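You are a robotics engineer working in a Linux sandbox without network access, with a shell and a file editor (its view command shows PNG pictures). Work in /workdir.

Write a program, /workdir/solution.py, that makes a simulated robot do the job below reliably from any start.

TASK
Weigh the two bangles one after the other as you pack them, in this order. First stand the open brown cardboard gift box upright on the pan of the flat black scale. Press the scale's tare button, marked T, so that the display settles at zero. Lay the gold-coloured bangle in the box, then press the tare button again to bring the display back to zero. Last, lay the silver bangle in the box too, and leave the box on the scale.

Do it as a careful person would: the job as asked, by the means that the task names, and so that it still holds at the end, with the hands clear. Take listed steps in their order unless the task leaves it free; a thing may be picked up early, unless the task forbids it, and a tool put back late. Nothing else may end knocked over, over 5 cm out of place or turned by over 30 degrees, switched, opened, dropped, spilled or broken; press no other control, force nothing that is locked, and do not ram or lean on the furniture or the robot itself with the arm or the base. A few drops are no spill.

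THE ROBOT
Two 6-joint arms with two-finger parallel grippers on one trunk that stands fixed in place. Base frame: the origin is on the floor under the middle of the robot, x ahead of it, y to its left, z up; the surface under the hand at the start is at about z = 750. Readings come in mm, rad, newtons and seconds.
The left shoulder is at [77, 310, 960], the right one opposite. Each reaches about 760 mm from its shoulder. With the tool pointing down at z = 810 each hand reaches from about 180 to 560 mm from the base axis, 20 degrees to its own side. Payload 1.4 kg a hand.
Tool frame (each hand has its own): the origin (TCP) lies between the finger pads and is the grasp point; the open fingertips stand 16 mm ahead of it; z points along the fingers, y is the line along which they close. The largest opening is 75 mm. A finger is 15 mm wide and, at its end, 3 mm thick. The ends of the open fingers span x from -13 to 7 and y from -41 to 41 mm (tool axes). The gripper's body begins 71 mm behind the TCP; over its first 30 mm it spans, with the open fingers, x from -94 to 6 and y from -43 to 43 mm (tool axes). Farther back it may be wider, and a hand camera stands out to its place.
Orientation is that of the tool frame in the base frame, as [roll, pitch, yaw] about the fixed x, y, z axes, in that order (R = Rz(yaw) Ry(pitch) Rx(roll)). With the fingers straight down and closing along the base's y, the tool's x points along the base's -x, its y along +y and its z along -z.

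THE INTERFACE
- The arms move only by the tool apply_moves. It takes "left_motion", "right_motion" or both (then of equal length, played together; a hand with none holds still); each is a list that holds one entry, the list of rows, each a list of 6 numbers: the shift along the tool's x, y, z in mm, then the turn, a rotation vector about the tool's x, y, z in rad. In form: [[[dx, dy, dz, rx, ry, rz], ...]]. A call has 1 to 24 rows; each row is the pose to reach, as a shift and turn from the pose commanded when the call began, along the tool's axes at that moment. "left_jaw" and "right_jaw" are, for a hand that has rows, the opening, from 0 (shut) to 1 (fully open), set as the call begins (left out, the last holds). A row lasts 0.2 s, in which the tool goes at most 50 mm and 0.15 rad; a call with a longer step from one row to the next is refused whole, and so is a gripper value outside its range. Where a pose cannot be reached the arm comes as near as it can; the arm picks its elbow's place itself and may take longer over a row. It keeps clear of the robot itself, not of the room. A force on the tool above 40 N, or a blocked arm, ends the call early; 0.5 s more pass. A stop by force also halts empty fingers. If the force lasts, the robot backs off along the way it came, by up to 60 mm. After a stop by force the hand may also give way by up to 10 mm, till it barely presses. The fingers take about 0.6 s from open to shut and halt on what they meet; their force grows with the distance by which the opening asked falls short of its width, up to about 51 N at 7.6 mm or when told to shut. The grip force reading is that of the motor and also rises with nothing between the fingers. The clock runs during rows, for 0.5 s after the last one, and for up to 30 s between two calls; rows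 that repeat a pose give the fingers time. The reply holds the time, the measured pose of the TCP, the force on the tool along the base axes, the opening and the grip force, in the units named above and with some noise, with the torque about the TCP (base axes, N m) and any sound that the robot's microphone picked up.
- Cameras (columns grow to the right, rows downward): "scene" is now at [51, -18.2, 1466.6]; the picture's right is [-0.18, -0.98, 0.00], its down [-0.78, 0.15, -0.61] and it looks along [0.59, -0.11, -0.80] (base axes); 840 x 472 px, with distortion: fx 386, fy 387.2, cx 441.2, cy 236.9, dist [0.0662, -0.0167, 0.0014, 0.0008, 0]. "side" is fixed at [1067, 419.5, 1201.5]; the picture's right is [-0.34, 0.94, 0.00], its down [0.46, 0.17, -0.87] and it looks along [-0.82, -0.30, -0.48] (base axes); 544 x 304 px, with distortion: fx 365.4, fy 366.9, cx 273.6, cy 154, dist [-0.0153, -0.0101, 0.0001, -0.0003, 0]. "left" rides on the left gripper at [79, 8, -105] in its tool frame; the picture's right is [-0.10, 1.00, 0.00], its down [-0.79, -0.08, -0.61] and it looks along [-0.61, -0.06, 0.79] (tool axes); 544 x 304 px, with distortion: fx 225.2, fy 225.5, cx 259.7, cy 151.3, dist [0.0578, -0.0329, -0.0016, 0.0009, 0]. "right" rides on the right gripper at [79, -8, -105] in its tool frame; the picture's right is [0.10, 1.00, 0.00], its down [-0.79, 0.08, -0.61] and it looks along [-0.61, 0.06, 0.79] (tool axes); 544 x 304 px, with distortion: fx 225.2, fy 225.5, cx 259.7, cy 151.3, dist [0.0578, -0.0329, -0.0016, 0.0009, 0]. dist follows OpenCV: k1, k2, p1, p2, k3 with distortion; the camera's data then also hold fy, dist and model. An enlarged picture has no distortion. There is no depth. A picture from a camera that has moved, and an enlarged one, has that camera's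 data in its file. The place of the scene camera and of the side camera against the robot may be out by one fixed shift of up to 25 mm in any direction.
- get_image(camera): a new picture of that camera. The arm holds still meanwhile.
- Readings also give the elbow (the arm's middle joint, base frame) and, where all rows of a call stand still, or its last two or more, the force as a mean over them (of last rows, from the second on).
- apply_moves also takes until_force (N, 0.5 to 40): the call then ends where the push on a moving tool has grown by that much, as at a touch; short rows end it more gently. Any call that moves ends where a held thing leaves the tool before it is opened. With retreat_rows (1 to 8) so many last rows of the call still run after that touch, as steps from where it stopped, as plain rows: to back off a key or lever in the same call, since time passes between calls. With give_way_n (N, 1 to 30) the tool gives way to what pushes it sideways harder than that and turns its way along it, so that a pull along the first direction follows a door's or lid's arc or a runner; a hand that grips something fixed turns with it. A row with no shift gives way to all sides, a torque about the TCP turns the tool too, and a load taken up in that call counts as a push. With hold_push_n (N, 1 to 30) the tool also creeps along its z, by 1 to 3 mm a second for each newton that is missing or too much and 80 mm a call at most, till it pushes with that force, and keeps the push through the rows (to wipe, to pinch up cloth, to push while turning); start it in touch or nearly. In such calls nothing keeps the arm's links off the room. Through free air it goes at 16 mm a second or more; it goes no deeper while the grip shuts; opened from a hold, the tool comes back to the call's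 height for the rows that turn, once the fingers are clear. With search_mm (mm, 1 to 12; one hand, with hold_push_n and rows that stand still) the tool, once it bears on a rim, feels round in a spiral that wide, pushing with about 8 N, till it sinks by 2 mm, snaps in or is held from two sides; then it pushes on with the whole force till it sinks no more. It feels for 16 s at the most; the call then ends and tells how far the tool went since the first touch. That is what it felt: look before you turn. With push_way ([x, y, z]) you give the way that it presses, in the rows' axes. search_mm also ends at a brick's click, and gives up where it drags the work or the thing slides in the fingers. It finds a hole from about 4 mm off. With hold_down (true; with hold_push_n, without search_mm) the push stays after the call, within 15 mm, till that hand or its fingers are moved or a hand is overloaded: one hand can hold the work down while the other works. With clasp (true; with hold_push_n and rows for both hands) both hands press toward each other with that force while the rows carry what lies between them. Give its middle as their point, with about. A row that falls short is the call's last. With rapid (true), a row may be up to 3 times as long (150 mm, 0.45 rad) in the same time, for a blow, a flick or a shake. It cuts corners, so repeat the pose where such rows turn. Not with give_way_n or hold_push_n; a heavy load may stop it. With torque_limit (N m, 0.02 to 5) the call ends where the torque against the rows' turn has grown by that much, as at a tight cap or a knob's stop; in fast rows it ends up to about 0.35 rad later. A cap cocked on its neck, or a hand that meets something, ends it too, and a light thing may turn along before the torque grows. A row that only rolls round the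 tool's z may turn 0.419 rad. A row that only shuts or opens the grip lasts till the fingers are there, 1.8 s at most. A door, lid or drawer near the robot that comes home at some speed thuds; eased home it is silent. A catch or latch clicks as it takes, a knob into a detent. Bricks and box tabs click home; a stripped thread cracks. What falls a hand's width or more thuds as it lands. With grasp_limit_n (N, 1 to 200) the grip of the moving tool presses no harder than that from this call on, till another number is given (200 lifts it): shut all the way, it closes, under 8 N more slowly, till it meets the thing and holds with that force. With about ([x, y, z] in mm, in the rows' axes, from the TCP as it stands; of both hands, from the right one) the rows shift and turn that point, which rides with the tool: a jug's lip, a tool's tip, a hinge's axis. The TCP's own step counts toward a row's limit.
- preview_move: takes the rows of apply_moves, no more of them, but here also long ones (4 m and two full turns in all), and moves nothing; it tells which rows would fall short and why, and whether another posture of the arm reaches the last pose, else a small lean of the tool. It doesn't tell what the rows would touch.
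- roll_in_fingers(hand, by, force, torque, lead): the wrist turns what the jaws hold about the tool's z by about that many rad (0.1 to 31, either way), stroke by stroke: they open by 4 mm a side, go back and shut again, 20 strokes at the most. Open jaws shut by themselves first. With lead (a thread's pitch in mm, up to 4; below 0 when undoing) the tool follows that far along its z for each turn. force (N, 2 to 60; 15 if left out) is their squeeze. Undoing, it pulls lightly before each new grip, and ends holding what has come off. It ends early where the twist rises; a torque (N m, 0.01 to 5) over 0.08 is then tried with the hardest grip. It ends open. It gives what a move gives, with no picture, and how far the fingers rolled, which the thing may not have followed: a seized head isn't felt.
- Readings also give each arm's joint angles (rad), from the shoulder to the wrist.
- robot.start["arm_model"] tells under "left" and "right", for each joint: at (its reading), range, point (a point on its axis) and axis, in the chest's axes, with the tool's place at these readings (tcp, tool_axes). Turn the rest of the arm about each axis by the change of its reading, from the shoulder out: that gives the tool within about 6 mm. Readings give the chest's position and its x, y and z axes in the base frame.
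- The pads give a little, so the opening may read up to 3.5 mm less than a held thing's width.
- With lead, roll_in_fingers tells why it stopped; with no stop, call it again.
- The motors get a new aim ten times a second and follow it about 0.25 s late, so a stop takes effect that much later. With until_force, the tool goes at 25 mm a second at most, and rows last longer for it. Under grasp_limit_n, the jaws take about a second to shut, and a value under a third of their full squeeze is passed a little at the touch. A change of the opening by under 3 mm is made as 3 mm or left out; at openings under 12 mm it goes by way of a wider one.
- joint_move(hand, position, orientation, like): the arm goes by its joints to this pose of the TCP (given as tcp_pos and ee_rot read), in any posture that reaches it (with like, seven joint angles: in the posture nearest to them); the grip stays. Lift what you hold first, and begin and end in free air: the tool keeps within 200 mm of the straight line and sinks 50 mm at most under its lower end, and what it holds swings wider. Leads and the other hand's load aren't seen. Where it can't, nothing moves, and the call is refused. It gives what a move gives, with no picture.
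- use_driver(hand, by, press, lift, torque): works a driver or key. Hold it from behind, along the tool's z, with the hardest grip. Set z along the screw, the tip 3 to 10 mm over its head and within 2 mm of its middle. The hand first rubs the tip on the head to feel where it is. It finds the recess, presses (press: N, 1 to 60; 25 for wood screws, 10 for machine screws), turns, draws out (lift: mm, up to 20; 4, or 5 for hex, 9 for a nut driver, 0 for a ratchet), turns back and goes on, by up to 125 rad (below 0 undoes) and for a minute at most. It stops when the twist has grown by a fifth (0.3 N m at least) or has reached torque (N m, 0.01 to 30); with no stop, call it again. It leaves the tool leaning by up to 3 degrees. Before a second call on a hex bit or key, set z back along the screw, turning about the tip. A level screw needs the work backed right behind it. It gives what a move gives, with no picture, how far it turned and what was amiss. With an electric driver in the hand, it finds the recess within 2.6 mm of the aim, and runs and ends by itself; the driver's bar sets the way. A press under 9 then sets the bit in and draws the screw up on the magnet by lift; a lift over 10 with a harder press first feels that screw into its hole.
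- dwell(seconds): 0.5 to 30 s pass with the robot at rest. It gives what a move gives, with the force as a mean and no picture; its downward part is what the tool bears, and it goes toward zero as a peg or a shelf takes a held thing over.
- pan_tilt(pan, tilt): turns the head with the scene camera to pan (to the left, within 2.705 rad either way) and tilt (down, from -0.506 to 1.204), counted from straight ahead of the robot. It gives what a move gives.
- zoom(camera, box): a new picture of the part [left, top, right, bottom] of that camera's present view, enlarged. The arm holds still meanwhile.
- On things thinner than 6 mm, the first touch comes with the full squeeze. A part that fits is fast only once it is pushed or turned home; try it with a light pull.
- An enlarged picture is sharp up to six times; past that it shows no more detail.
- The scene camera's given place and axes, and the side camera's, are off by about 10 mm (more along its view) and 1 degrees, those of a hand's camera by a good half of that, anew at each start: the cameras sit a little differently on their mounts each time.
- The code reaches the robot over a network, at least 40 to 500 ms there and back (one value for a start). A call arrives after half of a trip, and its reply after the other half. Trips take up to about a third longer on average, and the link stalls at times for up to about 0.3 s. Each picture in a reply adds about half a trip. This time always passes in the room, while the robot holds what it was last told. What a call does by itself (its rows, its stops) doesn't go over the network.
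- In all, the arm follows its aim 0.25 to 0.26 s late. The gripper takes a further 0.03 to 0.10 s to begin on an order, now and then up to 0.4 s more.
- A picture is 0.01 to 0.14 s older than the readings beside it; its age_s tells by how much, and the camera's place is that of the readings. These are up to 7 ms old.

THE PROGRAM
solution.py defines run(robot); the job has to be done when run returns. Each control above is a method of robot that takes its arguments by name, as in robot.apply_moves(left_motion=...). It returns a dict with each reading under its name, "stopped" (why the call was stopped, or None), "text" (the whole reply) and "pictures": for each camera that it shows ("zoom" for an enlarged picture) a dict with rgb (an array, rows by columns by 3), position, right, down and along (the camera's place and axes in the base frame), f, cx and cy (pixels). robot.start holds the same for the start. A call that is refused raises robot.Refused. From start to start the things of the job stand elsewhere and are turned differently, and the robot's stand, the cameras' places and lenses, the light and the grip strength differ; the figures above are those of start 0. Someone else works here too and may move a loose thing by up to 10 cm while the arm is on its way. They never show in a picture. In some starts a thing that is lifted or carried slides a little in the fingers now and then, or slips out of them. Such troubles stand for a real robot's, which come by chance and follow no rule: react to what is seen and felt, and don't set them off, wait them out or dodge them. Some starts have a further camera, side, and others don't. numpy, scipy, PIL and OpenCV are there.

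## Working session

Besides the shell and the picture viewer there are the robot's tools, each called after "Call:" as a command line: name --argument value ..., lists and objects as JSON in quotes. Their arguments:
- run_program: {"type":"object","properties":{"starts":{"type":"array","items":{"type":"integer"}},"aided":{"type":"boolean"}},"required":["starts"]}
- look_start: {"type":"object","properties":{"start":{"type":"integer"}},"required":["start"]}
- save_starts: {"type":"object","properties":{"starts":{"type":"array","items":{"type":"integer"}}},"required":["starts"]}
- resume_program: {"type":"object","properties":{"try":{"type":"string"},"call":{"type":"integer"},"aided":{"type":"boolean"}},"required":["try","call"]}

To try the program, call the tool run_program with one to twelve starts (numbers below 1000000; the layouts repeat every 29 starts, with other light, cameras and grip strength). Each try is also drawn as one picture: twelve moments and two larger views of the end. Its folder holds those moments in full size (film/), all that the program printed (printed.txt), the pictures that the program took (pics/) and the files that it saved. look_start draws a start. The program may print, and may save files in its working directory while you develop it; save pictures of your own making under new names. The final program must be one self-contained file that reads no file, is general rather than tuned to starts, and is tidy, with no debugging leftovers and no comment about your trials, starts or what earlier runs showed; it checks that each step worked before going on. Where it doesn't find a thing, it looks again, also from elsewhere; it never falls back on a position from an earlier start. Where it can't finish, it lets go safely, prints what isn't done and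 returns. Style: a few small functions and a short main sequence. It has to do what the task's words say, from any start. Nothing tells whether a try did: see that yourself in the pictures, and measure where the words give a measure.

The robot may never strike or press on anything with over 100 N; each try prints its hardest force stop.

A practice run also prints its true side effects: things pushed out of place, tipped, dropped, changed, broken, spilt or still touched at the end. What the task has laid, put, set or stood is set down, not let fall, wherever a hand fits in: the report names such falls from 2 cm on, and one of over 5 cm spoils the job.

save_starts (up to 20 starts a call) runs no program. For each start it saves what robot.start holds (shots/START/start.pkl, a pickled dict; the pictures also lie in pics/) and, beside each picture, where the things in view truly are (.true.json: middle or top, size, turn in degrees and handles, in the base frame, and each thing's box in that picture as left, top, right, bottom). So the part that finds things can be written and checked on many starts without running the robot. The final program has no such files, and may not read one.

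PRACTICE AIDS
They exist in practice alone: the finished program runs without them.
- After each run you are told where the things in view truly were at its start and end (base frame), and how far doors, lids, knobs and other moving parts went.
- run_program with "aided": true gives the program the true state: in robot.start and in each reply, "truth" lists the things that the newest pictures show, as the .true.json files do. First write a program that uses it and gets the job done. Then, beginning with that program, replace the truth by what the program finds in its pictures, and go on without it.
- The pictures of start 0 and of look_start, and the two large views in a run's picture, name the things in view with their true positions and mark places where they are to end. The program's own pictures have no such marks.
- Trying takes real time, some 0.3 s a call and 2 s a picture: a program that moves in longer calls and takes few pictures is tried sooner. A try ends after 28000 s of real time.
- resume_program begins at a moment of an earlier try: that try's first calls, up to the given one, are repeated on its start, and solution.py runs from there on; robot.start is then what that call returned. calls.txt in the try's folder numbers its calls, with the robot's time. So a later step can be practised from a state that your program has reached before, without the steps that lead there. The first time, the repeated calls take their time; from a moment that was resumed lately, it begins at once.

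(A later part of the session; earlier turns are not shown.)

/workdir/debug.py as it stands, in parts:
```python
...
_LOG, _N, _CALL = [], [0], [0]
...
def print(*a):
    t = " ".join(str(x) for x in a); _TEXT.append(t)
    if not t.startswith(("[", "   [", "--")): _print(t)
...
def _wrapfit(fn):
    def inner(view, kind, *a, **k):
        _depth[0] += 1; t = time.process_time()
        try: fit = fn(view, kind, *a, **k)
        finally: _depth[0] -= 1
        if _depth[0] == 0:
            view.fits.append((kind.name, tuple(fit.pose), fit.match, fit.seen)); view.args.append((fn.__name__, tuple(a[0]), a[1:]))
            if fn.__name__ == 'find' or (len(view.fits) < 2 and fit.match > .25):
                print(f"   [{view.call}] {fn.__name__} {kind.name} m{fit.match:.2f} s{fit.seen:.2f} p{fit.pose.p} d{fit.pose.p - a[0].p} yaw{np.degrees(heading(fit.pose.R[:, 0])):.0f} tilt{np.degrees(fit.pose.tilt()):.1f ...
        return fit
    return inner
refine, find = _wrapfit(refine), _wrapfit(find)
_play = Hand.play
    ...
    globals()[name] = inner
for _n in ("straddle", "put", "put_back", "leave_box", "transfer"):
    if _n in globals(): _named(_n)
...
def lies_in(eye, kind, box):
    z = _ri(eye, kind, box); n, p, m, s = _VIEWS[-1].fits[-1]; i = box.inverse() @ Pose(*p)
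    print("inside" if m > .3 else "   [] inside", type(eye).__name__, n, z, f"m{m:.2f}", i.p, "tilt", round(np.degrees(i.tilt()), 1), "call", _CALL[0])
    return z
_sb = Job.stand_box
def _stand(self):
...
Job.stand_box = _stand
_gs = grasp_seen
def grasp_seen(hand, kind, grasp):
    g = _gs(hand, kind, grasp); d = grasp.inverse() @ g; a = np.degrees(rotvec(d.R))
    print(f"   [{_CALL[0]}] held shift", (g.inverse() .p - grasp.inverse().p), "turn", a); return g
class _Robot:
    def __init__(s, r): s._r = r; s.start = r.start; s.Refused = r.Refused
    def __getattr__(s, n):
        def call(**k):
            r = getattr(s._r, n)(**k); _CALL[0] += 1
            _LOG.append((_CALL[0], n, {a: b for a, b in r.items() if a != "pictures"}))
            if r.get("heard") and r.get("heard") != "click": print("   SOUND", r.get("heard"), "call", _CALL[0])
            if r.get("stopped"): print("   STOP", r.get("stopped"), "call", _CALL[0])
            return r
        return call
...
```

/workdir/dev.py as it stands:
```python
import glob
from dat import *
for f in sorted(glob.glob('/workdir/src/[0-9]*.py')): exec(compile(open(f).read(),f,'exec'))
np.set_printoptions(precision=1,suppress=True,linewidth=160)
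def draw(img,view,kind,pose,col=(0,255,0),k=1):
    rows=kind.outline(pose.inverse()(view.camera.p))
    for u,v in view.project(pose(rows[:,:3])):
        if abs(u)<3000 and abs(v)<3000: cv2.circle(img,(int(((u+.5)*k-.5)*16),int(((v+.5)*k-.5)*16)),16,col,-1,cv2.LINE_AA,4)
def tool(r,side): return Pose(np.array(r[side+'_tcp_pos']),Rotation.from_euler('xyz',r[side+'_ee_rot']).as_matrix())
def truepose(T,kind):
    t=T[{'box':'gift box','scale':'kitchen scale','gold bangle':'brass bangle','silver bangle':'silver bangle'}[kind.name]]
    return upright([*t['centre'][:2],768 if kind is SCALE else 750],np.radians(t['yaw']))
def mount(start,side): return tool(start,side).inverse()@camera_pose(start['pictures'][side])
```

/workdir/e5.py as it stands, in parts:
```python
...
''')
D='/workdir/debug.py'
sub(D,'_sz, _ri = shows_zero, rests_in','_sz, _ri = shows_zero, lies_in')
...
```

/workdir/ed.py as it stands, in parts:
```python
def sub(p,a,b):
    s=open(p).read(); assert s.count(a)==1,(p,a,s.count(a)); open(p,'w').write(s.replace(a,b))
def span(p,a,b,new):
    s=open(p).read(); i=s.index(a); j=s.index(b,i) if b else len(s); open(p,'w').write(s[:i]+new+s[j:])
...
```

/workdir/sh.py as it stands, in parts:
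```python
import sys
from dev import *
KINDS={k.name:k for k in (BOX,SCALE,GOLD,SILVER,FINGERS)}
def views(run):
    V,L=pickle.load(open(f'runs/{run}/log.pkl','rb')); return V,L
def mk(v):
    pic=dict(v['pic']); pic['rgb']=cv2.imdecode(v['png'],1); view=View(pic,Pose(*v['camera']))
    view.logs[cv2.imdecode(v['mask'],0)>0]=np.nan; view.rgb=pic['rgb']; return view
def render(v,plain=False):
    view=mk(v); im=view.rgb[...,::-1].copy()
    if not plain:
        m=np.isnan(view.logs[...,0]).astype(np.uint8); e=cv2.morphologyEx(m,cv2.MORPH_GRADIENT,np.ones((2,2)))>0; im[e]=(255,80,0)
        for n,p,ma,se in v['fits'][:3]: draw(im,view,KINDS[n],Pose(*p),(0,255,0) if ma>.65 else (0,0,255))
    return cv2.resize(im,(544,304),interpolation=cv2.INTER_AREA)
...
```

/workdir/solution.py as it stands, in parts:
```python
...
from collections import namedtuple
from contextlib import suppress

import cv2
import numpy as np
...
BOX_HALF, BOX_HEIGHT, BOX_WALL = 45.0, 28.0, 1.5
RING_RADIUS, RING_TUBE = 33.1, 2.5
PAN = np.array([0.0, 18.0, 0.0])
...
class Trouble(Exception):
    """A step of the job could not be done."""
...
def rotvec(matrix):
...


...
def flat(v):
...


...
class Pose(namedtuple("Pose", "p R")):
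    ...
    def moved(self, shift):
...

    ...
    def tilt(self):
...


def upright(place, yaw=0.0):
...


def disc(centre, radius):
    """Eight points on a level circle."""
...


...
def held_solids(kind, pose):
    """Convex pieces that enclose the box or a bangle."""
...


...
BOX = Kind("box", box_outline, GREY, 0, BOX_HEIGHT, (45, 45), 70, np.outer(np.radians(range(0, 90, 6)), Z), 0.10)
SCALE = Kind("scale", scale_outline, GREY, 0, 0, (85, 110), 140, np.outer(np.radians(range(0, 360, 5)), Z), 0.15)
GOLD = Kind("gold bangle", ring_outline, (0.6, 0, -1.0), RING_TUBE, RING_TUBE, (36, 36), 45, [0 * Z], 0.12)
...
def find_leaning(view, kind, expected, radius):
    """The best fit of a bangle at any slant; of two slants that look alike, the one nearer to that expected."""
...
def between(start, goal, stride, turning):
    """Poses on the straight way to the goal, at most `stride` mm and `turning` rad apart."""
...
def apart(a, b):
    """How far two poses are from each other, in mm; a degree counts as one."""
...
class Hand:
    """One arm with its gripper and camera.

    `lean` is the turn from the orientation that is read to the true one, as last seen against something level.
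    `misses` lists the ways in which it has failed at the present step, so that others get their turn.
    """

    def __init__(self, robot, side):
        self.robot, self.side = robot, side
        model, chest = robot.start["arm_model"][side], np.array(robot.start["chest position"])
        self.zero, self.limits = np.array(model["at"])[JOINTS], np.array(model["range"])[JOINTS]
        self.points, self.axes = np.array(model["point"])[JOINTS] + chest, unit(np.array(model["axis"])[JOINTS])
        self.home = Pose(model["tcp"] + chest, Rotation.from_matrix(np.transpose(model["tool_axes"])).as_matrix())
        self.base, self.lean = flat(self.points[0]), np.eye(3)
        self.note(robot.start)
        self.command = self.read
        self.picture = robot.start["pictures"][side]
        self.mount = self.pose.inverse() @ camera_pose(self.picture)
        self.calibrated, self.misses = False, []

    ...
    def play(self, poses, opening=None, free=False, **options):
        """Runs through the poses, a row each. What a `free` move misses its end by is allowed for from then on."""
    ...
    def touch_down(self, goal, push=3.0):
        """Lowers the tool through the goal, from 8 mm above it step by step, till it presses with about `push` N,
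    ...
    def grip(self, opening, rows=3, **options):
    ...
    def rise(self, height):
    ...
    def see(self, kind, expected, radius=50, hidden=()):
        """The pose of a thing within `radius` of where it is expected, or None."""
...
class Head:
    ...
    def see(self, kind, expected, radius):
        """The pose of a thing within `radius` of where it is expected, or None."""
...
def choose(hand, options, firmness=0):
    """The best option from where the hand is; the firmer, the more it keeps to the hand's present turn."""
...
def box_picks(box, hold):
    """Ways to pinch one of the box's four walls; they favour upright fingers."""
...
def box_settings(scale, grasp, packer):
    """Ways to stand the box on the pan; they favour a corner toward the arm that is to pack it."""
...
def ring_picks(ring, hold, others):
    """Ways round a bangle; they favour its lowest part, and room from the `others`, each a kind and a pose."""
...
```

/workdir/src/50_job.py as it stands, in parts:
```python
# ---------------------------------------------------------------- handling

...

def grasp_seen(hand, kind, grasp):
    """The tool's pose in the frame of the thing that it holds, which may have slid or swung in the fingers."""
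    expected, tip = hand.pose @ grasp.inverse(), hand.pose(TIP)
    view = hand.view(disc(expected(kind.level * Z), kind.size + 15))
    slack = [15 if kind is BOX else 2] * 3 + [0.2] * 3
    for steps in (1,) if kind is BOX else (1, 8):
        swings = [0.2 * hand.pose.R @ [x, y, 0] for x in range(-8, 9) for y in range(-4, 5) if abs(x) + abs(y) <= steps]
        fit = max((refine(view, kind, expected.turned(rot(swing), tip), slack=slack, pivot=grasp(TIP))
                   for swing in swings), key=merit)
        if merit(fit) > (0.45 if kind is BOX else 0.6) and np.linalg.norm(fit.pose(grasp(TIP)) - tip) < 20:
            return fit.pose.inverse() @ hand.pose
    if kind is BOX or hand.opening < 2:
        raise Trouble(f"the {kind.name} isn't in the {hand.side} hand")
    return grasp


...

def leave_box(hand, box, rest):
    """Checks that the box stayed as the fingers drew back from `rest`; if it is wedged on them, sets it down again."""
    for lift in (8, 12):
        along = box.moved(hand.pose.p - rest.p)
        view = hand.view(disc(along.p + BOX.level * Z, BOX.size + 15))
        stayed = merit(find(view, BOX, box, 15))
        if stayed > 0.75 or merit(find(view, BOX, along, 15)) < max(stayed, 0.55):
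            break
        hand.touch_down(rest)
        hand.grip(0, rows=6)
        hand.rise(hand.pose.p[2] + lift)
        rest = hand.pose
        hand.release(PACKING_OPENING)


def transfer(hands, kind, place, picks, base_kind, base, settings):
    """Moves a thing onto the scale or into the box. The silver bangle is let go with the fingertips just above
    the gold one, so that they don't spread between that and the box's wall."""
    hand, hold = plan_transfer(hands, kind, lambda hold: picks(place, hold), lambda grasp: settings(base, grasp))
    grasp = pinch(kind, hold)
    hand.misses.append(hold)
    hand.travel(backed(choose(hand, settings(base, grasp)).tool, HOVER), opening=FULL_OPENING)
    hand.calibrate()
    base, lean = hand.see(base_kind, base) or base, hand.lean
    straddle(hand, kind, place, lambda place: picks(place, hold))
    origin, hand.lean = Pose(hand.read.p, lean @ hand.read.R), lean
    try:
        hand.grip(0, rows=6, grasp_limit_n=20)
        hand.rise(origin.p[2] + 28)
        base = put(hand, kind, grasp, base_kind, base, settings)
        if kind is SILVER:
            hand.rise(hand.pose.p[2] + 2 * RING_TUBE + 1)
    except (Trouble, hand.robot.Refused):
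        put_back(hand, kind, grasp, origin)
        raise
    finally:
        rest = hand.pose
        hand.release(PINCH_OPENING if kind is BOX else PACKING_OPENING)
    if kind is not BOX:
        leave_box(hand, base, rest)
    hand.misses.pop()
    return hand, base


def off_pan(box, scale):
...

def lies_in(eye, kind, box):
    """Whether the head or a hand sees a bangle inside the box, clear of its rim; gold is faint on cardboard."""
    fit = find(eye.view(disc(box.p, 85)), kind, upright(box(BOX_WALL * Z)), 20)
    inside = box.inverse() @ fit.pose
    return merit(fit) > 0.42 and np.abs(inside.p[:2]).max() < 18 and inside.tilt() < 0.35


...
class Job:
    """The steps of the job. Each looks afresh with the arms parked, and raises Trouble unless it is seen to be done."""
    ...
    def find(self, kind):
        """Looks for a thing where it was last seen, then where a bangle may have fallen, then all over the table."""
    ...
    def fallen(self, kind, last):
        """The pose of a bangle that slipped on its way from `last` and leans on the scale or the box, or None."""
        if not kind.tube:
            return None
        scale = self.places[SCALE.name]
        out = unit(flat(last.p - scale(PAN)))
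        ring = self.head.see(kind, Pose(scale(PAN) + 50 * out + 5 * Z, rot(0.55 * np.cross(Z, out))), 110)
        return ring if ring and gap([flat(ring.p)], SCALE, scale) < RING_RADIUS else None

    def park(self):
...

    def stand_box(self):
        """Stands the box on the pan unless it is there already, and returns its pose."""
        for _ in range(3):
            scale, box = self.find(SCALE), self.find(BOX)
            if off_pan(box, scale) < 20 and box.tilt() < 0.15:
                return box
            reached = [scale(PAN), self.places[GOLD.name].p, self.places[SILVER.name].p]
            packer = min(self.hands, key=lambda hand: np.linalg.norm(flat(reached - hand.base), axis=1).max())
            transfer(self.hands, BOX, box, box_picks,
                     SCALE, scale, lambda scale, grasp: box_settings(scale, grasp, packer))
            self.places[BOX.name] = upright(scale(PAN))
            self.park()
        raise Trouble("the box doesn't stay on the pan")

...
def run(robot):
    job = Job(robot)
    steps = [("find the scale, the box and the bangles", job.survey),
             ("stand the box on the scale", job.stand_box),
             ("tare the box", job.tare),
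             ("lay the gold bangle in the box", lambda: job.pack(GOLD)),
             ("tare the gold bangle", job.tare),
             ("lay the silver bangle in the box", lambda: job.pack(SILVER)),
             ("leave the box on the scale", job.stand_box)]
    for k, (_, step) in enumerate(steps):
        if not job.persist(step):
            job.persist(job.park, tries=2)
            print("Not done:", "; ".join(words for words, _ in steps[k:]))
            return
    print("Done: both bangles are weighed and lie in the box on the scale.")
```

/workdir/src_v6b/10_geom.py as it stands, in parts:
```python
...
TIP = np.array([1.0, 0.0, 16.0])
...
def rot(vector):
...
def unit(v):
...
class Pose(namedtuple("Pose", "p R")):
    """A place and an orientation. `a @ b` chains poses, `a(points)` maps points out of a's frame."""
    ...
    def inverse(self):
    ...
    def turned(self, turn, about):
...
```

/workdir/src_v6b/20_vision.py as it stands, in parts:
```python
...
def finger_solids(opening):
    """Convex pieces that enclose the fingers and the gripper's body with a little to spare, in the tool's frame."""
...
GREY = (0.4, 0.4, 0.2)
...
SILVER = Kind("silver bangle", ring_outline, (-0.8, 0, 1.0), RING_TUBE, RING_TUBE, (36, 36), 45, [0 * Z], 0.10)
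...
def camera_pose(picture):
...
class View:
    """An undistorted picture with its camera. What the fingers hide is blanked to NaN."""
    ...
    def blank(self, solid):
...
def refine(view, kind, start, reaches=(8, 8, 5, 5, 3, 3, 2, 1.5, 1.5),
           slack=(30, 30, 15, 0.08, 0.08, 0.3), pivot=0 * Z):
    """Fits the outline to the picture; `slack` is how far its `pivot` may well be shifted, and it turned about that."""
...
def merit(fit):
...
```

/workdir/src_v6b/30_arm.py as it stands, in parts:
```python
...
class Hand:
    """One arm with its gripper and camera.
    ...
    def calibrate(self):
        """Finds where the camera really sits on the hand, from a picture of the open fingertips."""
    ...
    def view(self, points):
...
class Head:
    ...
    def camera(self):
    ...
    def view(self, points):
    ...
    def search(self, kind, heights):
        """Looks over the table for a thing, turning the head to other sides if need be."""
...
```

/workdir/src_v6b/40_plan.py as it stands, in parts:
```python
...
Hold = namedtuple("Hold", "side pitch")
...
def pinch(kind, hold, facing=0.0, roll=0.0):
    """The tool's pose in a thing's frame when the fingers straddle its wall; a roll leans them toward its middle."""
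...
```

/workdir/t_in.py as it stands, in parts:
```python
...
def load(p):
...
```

```bash
cd /workdir && cat > t_down.py <<'E'
from sh import *
import time,json,re
from multiprocessing import Pool
def allfits(view,pose,kind,grasp):
    expected,tip=pose@grasp.inverse(),pose(TIP)
    axis=unit(np.cross(Z,expected.p-tip)); out=[]
    for a in np.arange(0,1.7,0.2):
        f=refine(view,kind,expected.turned(rot(a*axis),tip),slack=[2]*3+[.2]*3,pivot=grasp(TIP))
        out.append((merit(f),np.degrees(np.arccos(np.clip(f.pose.R[:,2]@expected.R[:,2],-1,1)))))
    return np.array(out)
def one(a):
    r,c=a
    V,L=views(r); v=[v for v in V if v['call']==c][0]
    rep=[x[2] for x in L if x[0]<=c and 'left_tcp_pos' in x[2]][-1]; view=mk(v); kind=KINDS[v['fits'][0][0]]
    side=min(('left','right'),key=lambda s:np.linalg.norm(np.array(rep[s+'_tcp_pos'])-view.camera.p))
    exp=Pose(*v['args'][0][1]); rd=tool(rep,side)
    raw=camera_pose(v['pic']); pose=Pose(rd.p,view.camera.R@raw.R.T@rd.R)
    o=allfits(view,pose,kind,exp.inverse()@pose)
    far=o[o[:,1]>=20]
    return o[0,0],*far[far[:,0].argmax()],r,c,kind.name
if __name__=='__main__':
    np.set_printoptions(precision=2,suppress=True,linewidth=200)
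    run='runs/036_start245'
    calls=[l.split()[3] for l in open(run+'/calls.txt') if l.split() and l.split()[0].isdigit()]
    pics=dict(zip([i+1 for i,c in enumerate(calls) if c=='zoom'],sorted(glob.glob(run+'/pics/*_zoom.png'))))
    st=pickle.load(open('shots/245/start.pkl','rb'))
    class R:
        start=st
        def zoom(s,camera,box):
            p=sorted(glob.glob(run+'/pics/*_zoom.png'))[1]; pic=json.load(open(p[:-3]+'json')); pic['rgb']=cv2.imread(p)[...,::-1].copy(); return {'pictures':{'zoom':pic}}
    hand=Hand(R(),'right'); m0=hand.mount; hand.calibrate()
    for c in (150,152,153,155,156):
        p=pics[c]; pic=json.load(open(p[:-3]+'json')); pic['rgb']=cv2.imread(p)[...,::-1].copy()
        pose=camera_pose(pic)@m0.inverse(); view=View(pic,pose@hand.mount); view.rgb=pic['rgb']
        for s in finger_solids(5): view.blank(pose(s))
        print(c); print(allfits(view,pose,SILVER,pinch(SILVER,Hold(-1,0))).T)
        print(allfits(view,pose,SILVER._replace(tint=GREY),pinch(SILVER,Hold(-1,0))).T)
    S=[]
    for f in sorted(glob.glob('runs/01[2345]*/debug.txt')+glob.glob('runs/03*/debug.txt')):
        kind=None
        for l in open(f):
            if l.startswith('-- transfer'): kind=l.split()[2]
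            m=re.search(r'\[(\d+)\] held shift',l)
            if m and kind!='box': S.append((f.split('/')[1],int(m[1])))
    with Pool(2) as P: R=P.map(one,S)
    print(len(R))
    for r in sorted(R,key=lambda r:-r[1])[:14]: print(np.array(r[:3]),*r[3:])
E
time python3 t_down.py
```

```text
150
[[ 1.    1.    1.    0.21  0.07  0.04  0.03  0.06  0.07]
 [ 0.25  0.25  0.28 27.11 46.25 54.32 67.65 84.19 90.87]]
[[ 0.71  0.68  0.16  0.17  0.16  0.05  0.05  0.09  0.09]
 [ 1.52  2.32 23.48 34.13 44.19 56.19 70.57 83.92 88.91]]
152
[[ 0.06  0.24  0.26  0.59  0.58  0.21  0.11  0.08  0.11]
 [ 1.5  17.95 23.83 41.95 42.27 55.17 66.04 78.74 91.59]]
[[ 0.32  0.33  0.38  1.    1.    1.    0.29  0.06  0.08]
 [ 3.22 15.43 26.41 39.59 39.73 39.97 59.32 82.22 92.57]]
153
[[ 0.07  0.24  0.25  0.55  0.56  0.18  0.2   0.08  0.1 ]
 [ 3.74 16.39 25.89 42.26 42.3  50.99 58.96 79.01 91.18]]
[[ 0.33  0.35  0.38  0.98  0.95  1.    0.14  0.06  0.06]
 [ 7.78 14.59 25.86 39.64 39.65 39.91 60.27 82.27 91.48]]
155
[[ 0.01  0.06  0.01  0.66  0.68  0.68  0.08  0.09  0.08]
 [ 0.42 12.96 23.48 39.68 39.97 40.23 70.76 77.65 91.45]]
[[ 0.07  0.22  0.18  0.84  0.84  0.21  0.1   0.06  0.06]
 [ 5.86 12.51 24.93 39.73 39.79 49.37 71.73 78.18 89.81]]
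156
[[ 0.04  0.07  0.01  0.7   0.7   0.19  0.09  0.09  0.08]
 [ 1.66 12.46 22.89 39.57 39.9  50.48 70.81 77.64 91.57]]
[[ 0.05  0.23  0.17  0.84  0.84  0.84  0.07  0.13  0.06]
 [ 1.25 12.09 24.01 39.69 39.79 39.94 73.08 75.76 89.84]]
190
[ 0.98  0.98 20.93] 015_start148 219 silver bangle
[ 0.92  0.92 20.41] 015_start116 138 gold bangle
[ 1.    0.53 21.11] 012_start123 138 silver bangle
[ 0.98  0.5  23.06] 013_start144 152 silver bangle
[ 0.95  0.5  22.04] 013_start169 140 silver bangle
[ 1.    0.49 21.66] 033_start258 140 silver bangle
[ 0.93  0.49 90.55] 012_start141 110 gold bangle
[ 0.51  0.48 93.44] 035_start258 134 gold bangle
[ 0.95  0.47 20.62] 012_start137 145 silver bangle
[ 1.    0.47 25.95] 012_start120 137 silver bangle
[ 0.68  0.46 22.72] 033_start205 89 gold bangle
[ 0.89  0.45 92.71] 013_start148 138 silver bangle
[ 0.93  0.45 23.5 ] 013_start144 94 gold bangle
[ 0.85  0.45 29.04] 033_start205 148 silver bangle
real	0m33.011s
user	0m48.308s
sys	0m3.269s
```

```bash
cd /workdir && python3 - <<'E'
import glob,re,numpy as np
W={'held':[], 'press':[], 'box':[]}
for f in sorted(glob.glob('runs/*/debug.txt')):
    if int(f.split('/')[1][:3])<10: continue
    kind=None; w=None
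    for l in open(f):
        if l.startswith('-- transfer'): kind=l.split()[2]
        m=re.search(r' w(\d+\.\d) ',l)
        if m and l.startswith('['): w=float(m[1])
        if 'CLICK' in l: W['press'].append(w)
        if 'held shift' in l: W['box' if kind=='box' else 'held'].append(w)
for k,v in W.items(): print(k,len(v),np.percentile(v,[0,1,5,50,95,99,100]))
E
cat inject.py
```

```text
held 269 [3.7 3.7 3.8 5.2 5.8 6.  6.2]
press 129 [ 0.     0.     0.     0.     0.3    0.788 13.9  ]
box 176 [0.3   0.3   0.3   0.6   0.9   1.025 1.1  ]

# ================= recovery test: lets go of each thing once on its way
_dropped, _carry, _follow = set(), carry, Hand.follow
def carry(hand, kind, grasp, goal):
    if kind.name in _dropped: return _carry(hand, kind, grasp, goal)
    _dropped.add(kind.name)
    share = np.random.default_rng(int(abs(hand.robot.start["right_tcp_pos"][0]) * 10) + len(_dropped)).uniform(0.05, 1)
    def follow(self, route, **k):
        _follow(self, route[:max(2, int(share * len(route)))], **k)
        self.grip(14, rows=5); self.go(backed(self.pose, 3)); self.grip(0, rows=5)
        raise Trouble(f"TEST let go of the {kind.name} at {share:.2f}, width {self.opening}")
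    Hand.follow = follow
    try: _carry(hand, kind, grasp, goal)
    finally: Hand.follow = _follow
```

```bash
cd /workdir && python3 - <<'E'
from ed import *
span(J,'def grasp_seen(','def leave_box(','''def grasp_seen(hand, kind):
    """The tool's pose in the frame of the thing that it holds, which may have slid or swung in the fingers."""
    expected, tip, pivot = hand.pose @ hand.grasp.inverse(), hand.pose(TIP), hand.grasp(TIP)
    view = hand.view(disc(expected(kind.level * Z), kind.size + 15))
    slide, steps = (15, 1) if kind is BOX else (2, 8)
    swings = [0.2 * hand.pose.R @ way for way in [Y, -Y] + [k * X for k in range(-steps, steps + 1)]]
    fit = max((refine(view, kind, expected.turned(rot(swing), tip), slack=[slide] * 3 + [0.2] * 3, pivot=pivot)
               for swing in swings), key=lambda fit: merit(fit) - 0.1 * (expected.inverse() @ fit.pose).tilt())
    seen = merit(fit) > 0.45 and np.linalg.norm(fit.pose(pivot) - tip) < 20
    if not (seen if kind is BOX else hand.opening > 2):
        raise Trouble(f"the {kind.name} isn't in the {hand.side} hand")
    return fit.pose.inverse() @ hand.pose if seen else hand.grasp


def underside(hand, kind, tool):
    """The height of the held thing's lowest point with the tool at this pose."""
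    return (tool @ hand.grasp.inverse())(disc(0 * Z, 0.8 * kind.size))[:, 2].min()


def check_grasp(hand, kind):
    """Looks how the thing sits in the fingers. If it has sagged, lifts it back to its height and looks again."""
    height = underside(hand, kind, hand.pose)
    for _ in range(4):
        hand.grasp = grasp_seen(hand, kind)
        sag = height - underside(hand, kind, hand.pose)
        if sag < 10:
            return
        hand.rise(hand.pose.p[2] + sag)


def carry(hand, kind, goal):
    """Takes a held thing to the goal low over the table, at the goal's height for the last stretch."""
    route = hand.route(goal)
    places = np.array([(pose @ hand.grasp.inverse()).p for pose in route])
    lowest = np.array([underside(hand, kind, pose) for pose in route])
    left = np.linalg.norm(flat(places - places[-1]), axis=1)
    if left[0] > 20:
        wanted = np.interp(left, [120, max(left[0], 140)], [lowest[-1], lowest[0]])
        route = [pose.moved(up * Z) for pose, up in zip(route, wanted - lowest)]
        hand.rise(route[0].p[2])
    hand.follow(route, stride=20)


def lower(hand, kind, grasp, goal):
    """Lowers a held thing till it rests, and returns how far above the goal that was.
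    A bangle that hangs down from its intended `grasp` is stood on its far side and laid over that."""
    hanging, lying = (unit(goal.R @ (pose.inverse().p - TIP)) for pose in (hand.grasp, grasp))
    if kind.tube and hanging[2] < -0.3:
        spokes = unit(np.linspace(hanging, flat(lying), 12)[:-2])
        arc = [goal.moved(RING_RADIUS * (unit(flat(lying)) - spoke) * [1.5, 1.5, 2] + 3 * Z) for spoke in spokes]
        hand.play(between(hand.pose, arc[0], 8, 0.08) + arc)
    return hand.touch_down(goal)


def put(hand, kind, grasp, base_kind, base, settings):
    """Carries a held thing over the scale or the box, lines it up by sight, and lowers it till it rests."""
    check_grasp(hand, kind)
    for turn in range(9):
        aim = choose(hand, settings(base, hand.grasp if kind is BOX else grasp), firmness=max(0, turn - 1))
        lift = base.p[2] + base_kind.level + 13 - underside(hand, kind, aim.tool)
        hover = aim.tool.moved(lift * Z + (kind is not BOX) * flat(base.p - aim.thing.p))
        if turn and apart(hover.moved((hand.pose.p[2] - hover.p[2]) * Z), hand.pose) < 3 + turn / 2:
            if lower(hand, kind, grasp, aim.tool) < 14:
                return base
            hand.rise(hover.p[2])
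        carry(hand, kind, hover)
        check_grasp(hand, kind)
        seen = hand.see(base_kind, base, hidden=held_solids(kind, hand.pose @ hand.grasp.inverse()))
        if base_kind is BOX and (seen is None or np.linalg.norm(flat(seen.p - base.p)) > 35):
            raise Trouble("the box is no longer seen where it was")
        base = seen or base
    raise Trouble(f"the {kind.name} can't be set down")


def put_back(hand, kind, grasp, origin):
    """Sets whatever is still in the fingers down where it was taken from."""
    for _ in range(3):
        with suppress(Trouble, hand.robot.Refused):
            if hand.opening > 0.2:
                carry(hand, kind, origin.moved(max(hand.pose.p[2] - origin.p[2], 15) * Z))
                lower(hand, kind, grasp, origin)
            return


''')
sub(J,"    origin, hand.lean = Pose(hand.read.p, lean @ hand.read.R), lean\n","    origin, hand.lean, hand.grasp = Pose(hand.read.p, lean @ hand.read.R), lean, grasp\n")
sub(J,"    hand.misses.pop()\n    return hand, base\n","    hand.misses.pop()\n")
span(J,'def lies_in(','# ------','''def lies_in(head, kind, box):
    """Whether a bangle is seen to lie flat inside the box; gold is faint on cardboard."""
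    fit = find_leaning(head.view(disc(box.p, 85)), kind, upright(box(BOX_WALL * Z)), 20)
    inside = box.inverse() @ fit.pose
    return merit(fit) > 0.5 and np.abs(inside.p[:2]).max() < 22 and inside.tilt() < 0.25


''')
span(J,'    def stand_box(self)','        scale = self.places[SCALE.name]\n        hand = min','''    def move_box(self, scale, box, filled):
        """Stands the box on the pan, with the fingertips above the bangles that it may be `filled` with."""
        reached = [scale(PAN), self.places[GOLD.name].p, self.places[SILVER.name].p]
        packer = min(self.hands, key=lambda hand: np.linalg.norm(flat(reached - hand.base), axis=1).max())
        transfer(self.hands, BOX, box, lambda box, hold: box_picks(box.moved(3.5 * filled * Z), hold),
                 SCALE, scale, lambda scale, grasp: box_settings(scale, grasp, packer))
        self.places[BOX.name] = upright(scale(PAN))

    def move_bangle(self, kind, box):
        others = [(other, self.places[other.name]) for other in (SCALE, BOX, GOLD, SILVER) if other is not kind]
        transfer(self.hands, kind, self.find(kind), lambda ring, hold: ring_picks(ring, hold, others),
                 BOX, box, ring_settings)
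        self.places[kind.name] = box.moved(BOX_WALL * Z)

    def pack(self, *bangles):
        """Does what is missing till the box is seen on the pan with these bangles in it; the last hides the first."""
        for _ in range(4):
            scale, box = self.find(SCALE), self.find(BOX)
            if off_pan(box, scale) > 20 or box.tilt() > 0.15:
                self.move_box(scale, box, len(bangles))
            else:
                missing = list(takewhile(lambda kind: not lies_in(self.head, kind, box), reversed(bangles)))
                if not missing:
                    return
                self.move_bangle(missing[-1], box)
            self.park()
        raise Trouble("the box and the bangles don't stay where they are put")

    def tare(self, *bangles):
        """Zeroes the scale with the box and these bangles on it."""
        self.pack(*bangles)
''')
span(J,'             ("stand the box on the scale"','    for k, (_, step)','''             ("stand the box on the scale", job.pack),
             ("tare the box", job.tare),
             ("lay the gold bangle in the box", lambda: job.pack(GOLD)),
             ("tare the gold bangle", lambda: job.tare(GOLD)),
             ("lay the silver bangle in the box", lambda: job.pack(GOLD, SILVER))]
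''')
sub(G,"from contextlib import suppress\n","from contextlib import suppress\nfrom itertools import takewhile\n")
sub(A,"    `misses` lists","    `grasp` is the tool's pose in the frame of the thing that it holds, as last seen.\n    `misses` lists")
sub(A,"self.calibrated, self.misses = False, []","self.calibrated, self.grasp, self.misses = False, None, []")
D='/workdir/debug.py'
span(D,'_sb = Job.stand_box','class _Robot','''_gs = grasp_seen
def grasp_seen(hand, kind):
    grasp = hand.grasp; g = _gs(hand, kind); d = grasp.inverse() @ g; a = np.degrees(rotvec(d.R))
    print(f"   [{_CALL[0]}] held shift", (g.inverse() .p - grasp.inverse().p), "turn", a, "OLD" if g is grasp else "")
    if np.abs(a).max() > 12: print("SWUNG", kind.name, a, "call", _CALL[0])
    return g
''')
sub(D,'refine, find = _wrapfit(refine), _wrapfit(find)','refine, find, find_leaning = _wrapfit(refine), _wrapfit(find), _wrapfit(find_leaning)')
sub(D,"if fn.__name__ == 'find' or","if fn.__name__ != 'refine' or")
sub(D,'print("inside" if m > .3 else','print("inside" if m > .45 and (not z or m < .65) else')
sub(D,'"leave_box", "transfer")','"leave_box", "transfer", "lower")')
E
cat > inject3.py <<'E'

# ================= recovery test: slackens the grip once on each bangle's way, so that it swings down
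_slack, _carry, _follow = set(), carry, Hand.follow
def carry(hand, kind, goal):
    if kind is BOX or kind.name in _slack: return _carry(hand, kind, goal)
    _slack.add(kind.name)
    share = np.random.default_rng(int(abs(hand.robot.start["right_tcp_pos"][0]) * 10) + len(_slack)).uniform(0.2, 1.25)
    def follow(self, route, **k):
        n = min(len(route), max(2, int(share * len(route))))
        _follow(self, route[:n], **k)
        self.grip(0, rows=8, grasp_limit_n=1); self.grip(0, rows=5, grasp_limit_n=20)
        print(f"TEST slack {kind.name} at {share:.2f}, width {self.opening}, call {_CALL[0]}")
        if n < len(route) - 2: _follow(self, route[n:], **k)
    Hand.follow = follow
    try: _carry(hand, kind, goal)
    finally: Hand.follow = _follow
E
cat src/[0-9]*.py debug.py inject3.py > solution.py; python3 -m py_compile solution.py; cat src/*.py | awk 'length>120'; sed -n '/^class Job/,$p' src/50_job.py
```

```text
class Job:
    """The steps of the job. Each looks afresh with the arms parked, and raises Trouble unless it is seen to be done."""

    def __init__(self, robot):
        self.robot, self.head = robot, Head(robot)
        self.hands, self.places = [Hand(robot, "left"), Hand(robot, "right")], {}

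    def find(self, kind):
        """Looks for a thing where it was last seen, then where a bangle may have fallen, then all over the table."""
        last = self.places.get(kind.name)
        place = last and (self.head.see(kind, last, 30) or self.fallen(kind, last))
        if place is None:
            heights = SCALE_HEIGHT + np.array([0, -20, 20]) if kind is SCALE else np.array([0, SCALE_HEIGHT])
            place = self.head.search(kind, TABLE_Z + heights)
        self.places[kind.name] = place
        return place

    def fallen(self, kind, last):
        """The pose of a bangle that slipped on its way from `last` and leans on the scale or the box, or None."""
        if not kind.tube:
            return None
        scale = self.places[SCALE.name]
        out = unit(flat(last.p - scale(PAN)))
        ring = self.head.see(kind, Pose(scale(PAN) + 50 * out + 5 * Z, rot(0.55 * np.cross(Z, out))), 110)
        return ring if ring and gap([flat(ring.p)], SCALE, scale) < RING_RADIUS else None

    def park(self):
        for hand in self.hands:
            hand.park()

    def survey(self):
        for hand in self.hands:
            hand.calibrate()
        for kind in (SCALE, BOX, GOLD, SILVER):
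            self.find(kind)

    def move_box(self, scale, box, filled):
        """Stands the box on the pan, with the fingertips above the bangles that it may be `filled` with."""
        reached = [scale(PAN), self.places[GOLD.name].p, self.places[SILVER.name].p]
        packer = min(self.hands, key=lambda hand: np.linalg.norm(flat(reached - hand.base), axis=1).max())
        transfer(self.hands, BOX, box, lambda box, hold: box_picks(box.moved(3.5 * filled * Z), hold),
                 SCALE, scale, lambda scale, grasp: box_settings(scale, grasp, packer))
        self.places[BOX.name] = upright(scale(PAN))

    def move_bangle(self, kind, box):
        others = [(other, self.places[other.name]) for other in (SCALE, BOX, GOLD, SILVER) if other is not kind]
        transfer(self.hands, kind, self.find(kind), lambda ring, hold: ring_picks(ring, hold, others),
                 BOX, box, ring_settings)
        self.places[kind.name] = box.moved(BOX_WALL * Z)

    def pack(self, *bangles):
        """Does what is missing till the box is seen on the pan with these bangles in it; the last hides the first."""
        for _ in range(4):
            scale, box = self.find(SCALE), self.find(BOX)
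            if off_pan(box, scale) > 20 or box.tilt() > 0.15:
                self.move_box(scale, box, len(bangles))
            else:
                missing = list(takewhile(lambda kind: not lies_in(self.head, kind, box), reversed(bangles)))
                if not missing:
                    return
                self.move_bangle(missing[-1], box)
            self.park()
        raise Trouble("the box and the bangles don't stay where they are put")

    def tare(self, *bangles):
        """Zeroes the scale with the box and these bangles on it."""
        self.pack(*bangles)
        scale = self.places[SCALE.name]
        hand = min(self.hands, key=lambda hand: cheapest(hand, presses(scale)).cost
                   + np.linalg.norm(scale(BUTTON) - hand.base) / 100 + 3 * len(hand.misses))
        hand.misses.append("press")
        clicked, close_by = press_tare(hand, scale)
        self.park()
        scale = self.find(SCALE)
        if off_pan(self.find(BOX), scale) > 30:
            raise Trouble("the box was moved during the tare")
        readings = [close_by, shows_zero(self.head.view(disc(scale(DISPLAY), 45)), scale)]
        if not (True in readings or (clicked and False not in readings)):
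            raise Trouble("the display isn't at zero")

    def persist(self, step, tries=6):
        """Tries a step till it checks out."""
        for hand in self.hands:
            hand.misses.clear()
        for _ in range(tries):
            try:
                self.park()
                step()
                return True
            except (Trouble, self.robot.Refused) as trouble:
                print(f"Setback: {trouble}")
        return False


def run(robot):
    job = Job(robot)
    steps = [("find the scale, the box and the bangles", job.survey),
             ("stand the box on the scale", job.pack),
             ("tare the box", job.tare),
             ("lay the gold bangle in the box", lambda: job.pack(GOLD)),
             ("tare the gold bangle", lambda: job.tare(GOLD)),
             ("lay the silver bangle in the box", lambda: job.pack(GOLD, SILVER))]
    for k, (_, step) in enumerate(steps):
        if not job.persist(step):
            job.persist(job.park, tries=2)
            print("Not done:", "; ".join(words for words, _ in steps[k:]))
            return
    print("Done: both bangles are weighed and lie in the box on the scale.")
```

Call:
run_program --starts '[245,141,126,118]'

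```text
start 245: the program ran to its end; ended at 391 s after 188 calls; force stops 0; side effects: none; picture: runs/041_start245/film.png
truly, at the start (base frame, mm): gift box middle [617.0, 226.0, 764.0], turned 54.0 degrees; kitchen scale pan top [515.0, -20.0, 768.0], turned -135.0 degrees; kitchen scale tare button middle [402.0, 15.0, 769.0], slid to -0.0 (shut 0.0, open 2.0); brass bangle middle [298.0, -105.0, 752.0], turned -60.0 degrees; gift box top [617.0, 226.0, 751.0], turned 54.0 degrees; silver bangle middle [351.0, -267.0, 752.0], turned 105.0 degrees; kitchen scale middle [502.0, -7.0, 759.0], turned -135.0 degrees; pliers middle [559.0, -259.0, 758.0], turned -65.0 degrees; teaspoon middle [453.0, -382.0, 757.0], turned -50.0 degrees; ruler middle [544.0, -375.0, 751.0], turned -43.0 degrees
truly, at the end (base frame, mm): gift box middle [511.0, -21.0, 782.0], turned -15.0 degrees; kitchen scale pan top [515.0, -20.0, 768.0], turned -135.0 degrees; kitchen scale tare button middle [402.0, 15.0, 769.0], slid to -0.0 (shut 0.0, open 2.0); brass bangle middle [520.0, -16.0, 772.0], turned 51.0 degrees; gift box top [511.0, -21.0, 769.0], turned -15.0 degrees; silver bangle middle [518.0, -21.0, 777.0], turned 130.0 degrees
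truly, parts that move: kitchen scale tare button slides from 0 (shut) to 2 (open) mm: -0 at the start, -0 to 1.3 on the way, -0 at the end; bead organiser lid turns from 0 (shut) to 110 (open) degrees: -0 at the start, -0 to -0 on the way, -0 at the end; top right bead cabinet drawer slides from 0 (shut) to 125 (open) mm: 0 at the start, 0 to 0 on the way, 0 at the end; top third bead cabinet drawer slides from 0 (shut) to 125 (open) mm: 0 at the start, 0 to 0 on the way, 0 at the end; middle third bead cabinet drawer slides from 0 (shut) to 125 (open) mm: 0 at the start, 0 to 0 on the way, 0 at the end; bottom third bead cabinet drawer slides from 0 (shut) to 125 (open) mm: 0 at the start, 0 to 0 on the way, 0 at the end; top second bead cabinet drawer slides from 0 (shut) to 125 (open) mm: 0 at the start, 0 to 0 on the way, 0 at the end; middle second bead cabinet drawer slides from 0 (shut) to 125 (open) mm: 0 at the start, 0 to 0 on the way, 0 at the end
ZERO? None 63
TEST slack gold bangle at 0.90, width 4.1, call 95
ZERO? None 133
TEST slack silver bangle at 1.06, width 5.0, call 163
SWUNG silver bangle [36.8  2.  -0.1] call 164
SWUNG silver bangle [33.6  0.6  0. ] call 166
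Done: both bangles are weighed and lie in the box on the scale.

start 141: the program ran to its end; ended at 391 s after 236 calls; force stops 0; side effects: none; picture: runs/041_start141/film.png
truly, at the start (base frame, mm): gift box middle [752.0, 257.0, 764.0], turned -2.0 degrees; kitchen scale pan top [515.0, 51.0, 768.0], turned -135.0 degrees; kitchen scale tare button middle [402.0, 86.0, 769.0], slid to -0.0 (shut 0.0, open 2.0); brass bangle middle [339.0, 8.0, 752.0], turned 29.0 degrees; gift box top [752.0, 257.0, 751.0], turned -2.0 degrees; silver bangle middle [388.0, -165.0, 752.0], turned -148.0 degrees; kitchen scale middle [502.0, 64.0, 759.0], turned -135.0 degrees; pliers middle [559.0, -188.0, 758.0], turned -65.0 degrees; teaspoon middle [453.0, -311.0, 757.0], turned -50.0 degrees; ruler middle [544.0, -304.0, 751.0], turned -43.0 degrees
truly, at the end (base frame, mm): gift box middle [510.0, 53.0, 782.0], turned -70.0 degrees; kitchen scale pan top [515.0, 51.0, 768.0], turned -135.0 degrees; kitchen scale tare button middle [402.0, 86.0, 769.0], slid to -0.0 (shut 0.0, open 2.0); brass bangle middle [514.0, 52.0, 772.0], turned -1.0 degrees; gift box top [510.0, 53.0, 769.0], turned -70.0 degrees; silver bangle middle [512.0, 54.0, 777.0], turned -150.0 degrees
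truly, parts that move: kitchen scale tare button slides from 0 (shut) to 2 (open) mm: -0 at the start, -0 to 1.5 on the way, -0 at the end; bead organiser lid turns from 0 (shut) to 110 (open) degrees: -0 at the start, -0 to -0 on the way, -0 at the end; middle left bead cabinet drawer slides from 0 (shut) to 125 (open) mm: 0 at the start, 0 to 0 on the way, 0 at the end; top right bead cabinet drawer slides from 0 (shut) to 125 (open) mm: 0 at the start, 0 to 0 on the way, 0 at the end; middle right bead cabinet drawer slides from 0 (shut) to 125 (open) mm: 0 at the start, 0 to 0 on the way, 0 at the end; top third bead cabinet drawer slides from 0 (shut) to 125 (open) mm: 0 at the start, 0 to 0 on the way, 0 at the end; middle third bead cabinet drawer slides from 0 (shut) to 125 (open) mm: 0 at the start, 0 to 0 on the way, 0 at the end; bottom right bead cabinet drawer slides from 0 (shut) to 125 (open) mm: 0 at the start, 0 to 0 on the way, 0 at the end
ZERO? None 60
TEST slack gold bangle at 0.92, width 5.0, call 89
SWUNG gold bangle [-18.8  -2.9  -0.7] call 91
ZERO? None 125
inside Head silver bangle False m0.46 [14.2 -1.3 13.8] tilt 30.5 call 135
TEST slack silver bangle at 0.47, width 4.2, call 157
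Setback: the box is no longer seen where it was
Done: both bangles are weighed and lie in the box on the scale.

start 126: the program ran to its end; ended at 280 s after 180 calls; force stops 0; side effects: none; picture: runs/041_start126/film.png
truly, at the start (base frame, mm): gift box middle [639.0, 291.0, 764.0], turned -130.0 degrees; kitchen scale pan top [479.0, 16.0, 768.0], turned -135.0 degrees; kitchen scale tare button middle [367.0, 50.0, 769.0], slid to -0.0 (shut 0.0, open 2.0); brass bangle middle [247.0, -81.0, 752.0], turned 100.0 degrees; gift box top [639.0, 291.0, 751.0], turned -130.0 degrees; silver bangle middle [300.0, -247.0, 752.0], turned -165.0 degrees; kitchen scale middle [467.0, 28.0, 759.0], turned -135.0 degrees; pliers middle [524.0, -223.0, 758.0], turned -65.0 degrees; teaspoon middle [417.0, -346.0, 757.0], turned -50.0 degrees; ruler middle [509.0, -339.0, 751.0], turned -43.0 degrees
truly, at the end (base frame, mm): gift box middle [479.0, 14.0, 782.0], turned -97.0 degrees; kitchen scale pan top [479.0, 16.0, 768.0], turned -135.0 degrees; kitchen scale tare button middle [367.0, 50.0, 769.0], slid to -0.0 (shut 0.0, open 2.0); brass bangle middle [484.0, 13.0, 772.0], turned -132.0 degrees; gift box top [479.0, 14.0, 769.0], turned -97.0 degrees; silver bangle middle [475.0, 13.0, 777.0], turned -173.0 degrees
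truly, parts that move: kitchen scale tare button slides from 0 (shut) to 2 (open) mm: -0 at the start, -0 to 1.2 on the way, -0 at the end; bead organiser lid turns from 0 (shut) to 110 (open) degrees: -0 at the start, -0 to -0 on the way, -0 at the end; top right bead cabinet drawer slides from 0 (shut) to 125 (open) mm: 0 at the start, 0 to 0 on the way, 0 at the end; top third bead cabinet drawer slides from 0 (shut) to 125 (open) mm: 0 at the start, 0 to 0 on the way, 0 at the end; top second bead cabinet drawer slides from 0 (shut) to 125 (open) mm: 0 at the start, 0 to 0 on the way, 0 at the end; middle second bead cabinet drawer slides from 0 (shut) to 125 (open) mm: 0 at the start, 0 to 0 on the way, 0 at the end; bottom second bead cabinet drawer slides from 0 (shut) to 125 (open) mm: 0 at the start, 0 to 0 on the way, 0 at the end
ZERO? None 64
TEST slack gold bangle at 0.86, width 4.3, call 96
SWUNG gold bangle [13.   0.8  0.2] call 98
ZERO? None 132
TEST slack silver bangle at 0.87, width 3.8, call 163
SWUNG silver bangle [16.5 -2.4 -1.7] call 165
Done: both bangles are weighed and lie in the box on the scale.

start 118: the program ran to its end; ended at 404 s after 232 calls; force stops 0; side effects: none; picture: runs/041_start118/film.png
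truly, at the start (base frame, mm): gift box middle [607.0, 228.0, 764.0], turned -38.0 degrees; kitchen scale pan top [550.0, 16.0, 768.0], turned -135.0 degrees; kitchen scale tare button middle [438.0, 50.0, 769.0], slid to -0.0 (shut 0.0, open 2.0); brass bangle middle [426.0, -76.0, 752.0], turned -82.0 degrees; gift box top [607.0, 228.0, 751.0], turned -38.0 degrees; silver bangle middle [404.0, -207.0, 752.0], turned -36.0 degrees; pliers middle [595.0, -223.0, 758.0], turned -65.0 degrees; kitchen scale middle [537.0, 28.0, 759.0], turned -135.0 degrees; teaspoon middle [488.0, -346.0, 757.0], turned -50.0 degrees; ruler middle [580.0, -339.0, 751.0], turned -43.0 degrees
truly, at the end (base frame, mm): gift box middle [544.0, 11.0, 782.0], turned -103.0 degrees; kitchen scale pan top [550.0, 16.0, 768.0], turned -135.0 degrees; kitchen scale tare button middle [438.0, 50.0, 769.0], slid to -0.0 (shut 0.0, open 2.0); brass bangle middle [550.0, 11.0, 772.0], turned -74.0 degrees; gift box top [544.0, 11.0, 769.0], turned -103.0 degrees; silver bangle middle [547.0, 12.0, 777.0], turned -21.0 degrees
truly, parts that move: kitchen scale tare button slides from 0 (shut) to 2 (open) mm: -0 at the start, -0 to 0.9 on the way, -0 at the end; bead organiser lid turns from 0 (shut) to 110 (open) degrees: -0 at the start, -0 to -0 on the way, -0 at the end; middle third bead cabinet drawer slides from 0 (shut) to 125 (open) mm: 0 at the start, 0 to 0 on the way, 0 at the end; bottom third bead cabinet drawer slides from 0 (shut) to 125 (open) mm: 0 at the start, 0 to 0 on the way, 0 at the end; top second bead cabinet drawer slides from 0 (shut) to 125 (open) mm: 0 at the start, 0 to 0 on the way, 0 at the end; middle second bead cabinet drawer slides from 0 (shut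) to 125 (open) mm: 0 at the start, 0 to 0 on the way, 0 at the end
ZERO? None 56
TEST slack gold bangle at 0.55, width 5.3, call 89
ZERO? None 121
TEST slack silver bangle at 0.65, width 3.9, call 150
SWUNG silver bangle [-31.1  -0.1  -2. ] call 152
Setback: the box is no longer seen where it was
Done: both bangles are weighed and lie in the box on the scale.
```

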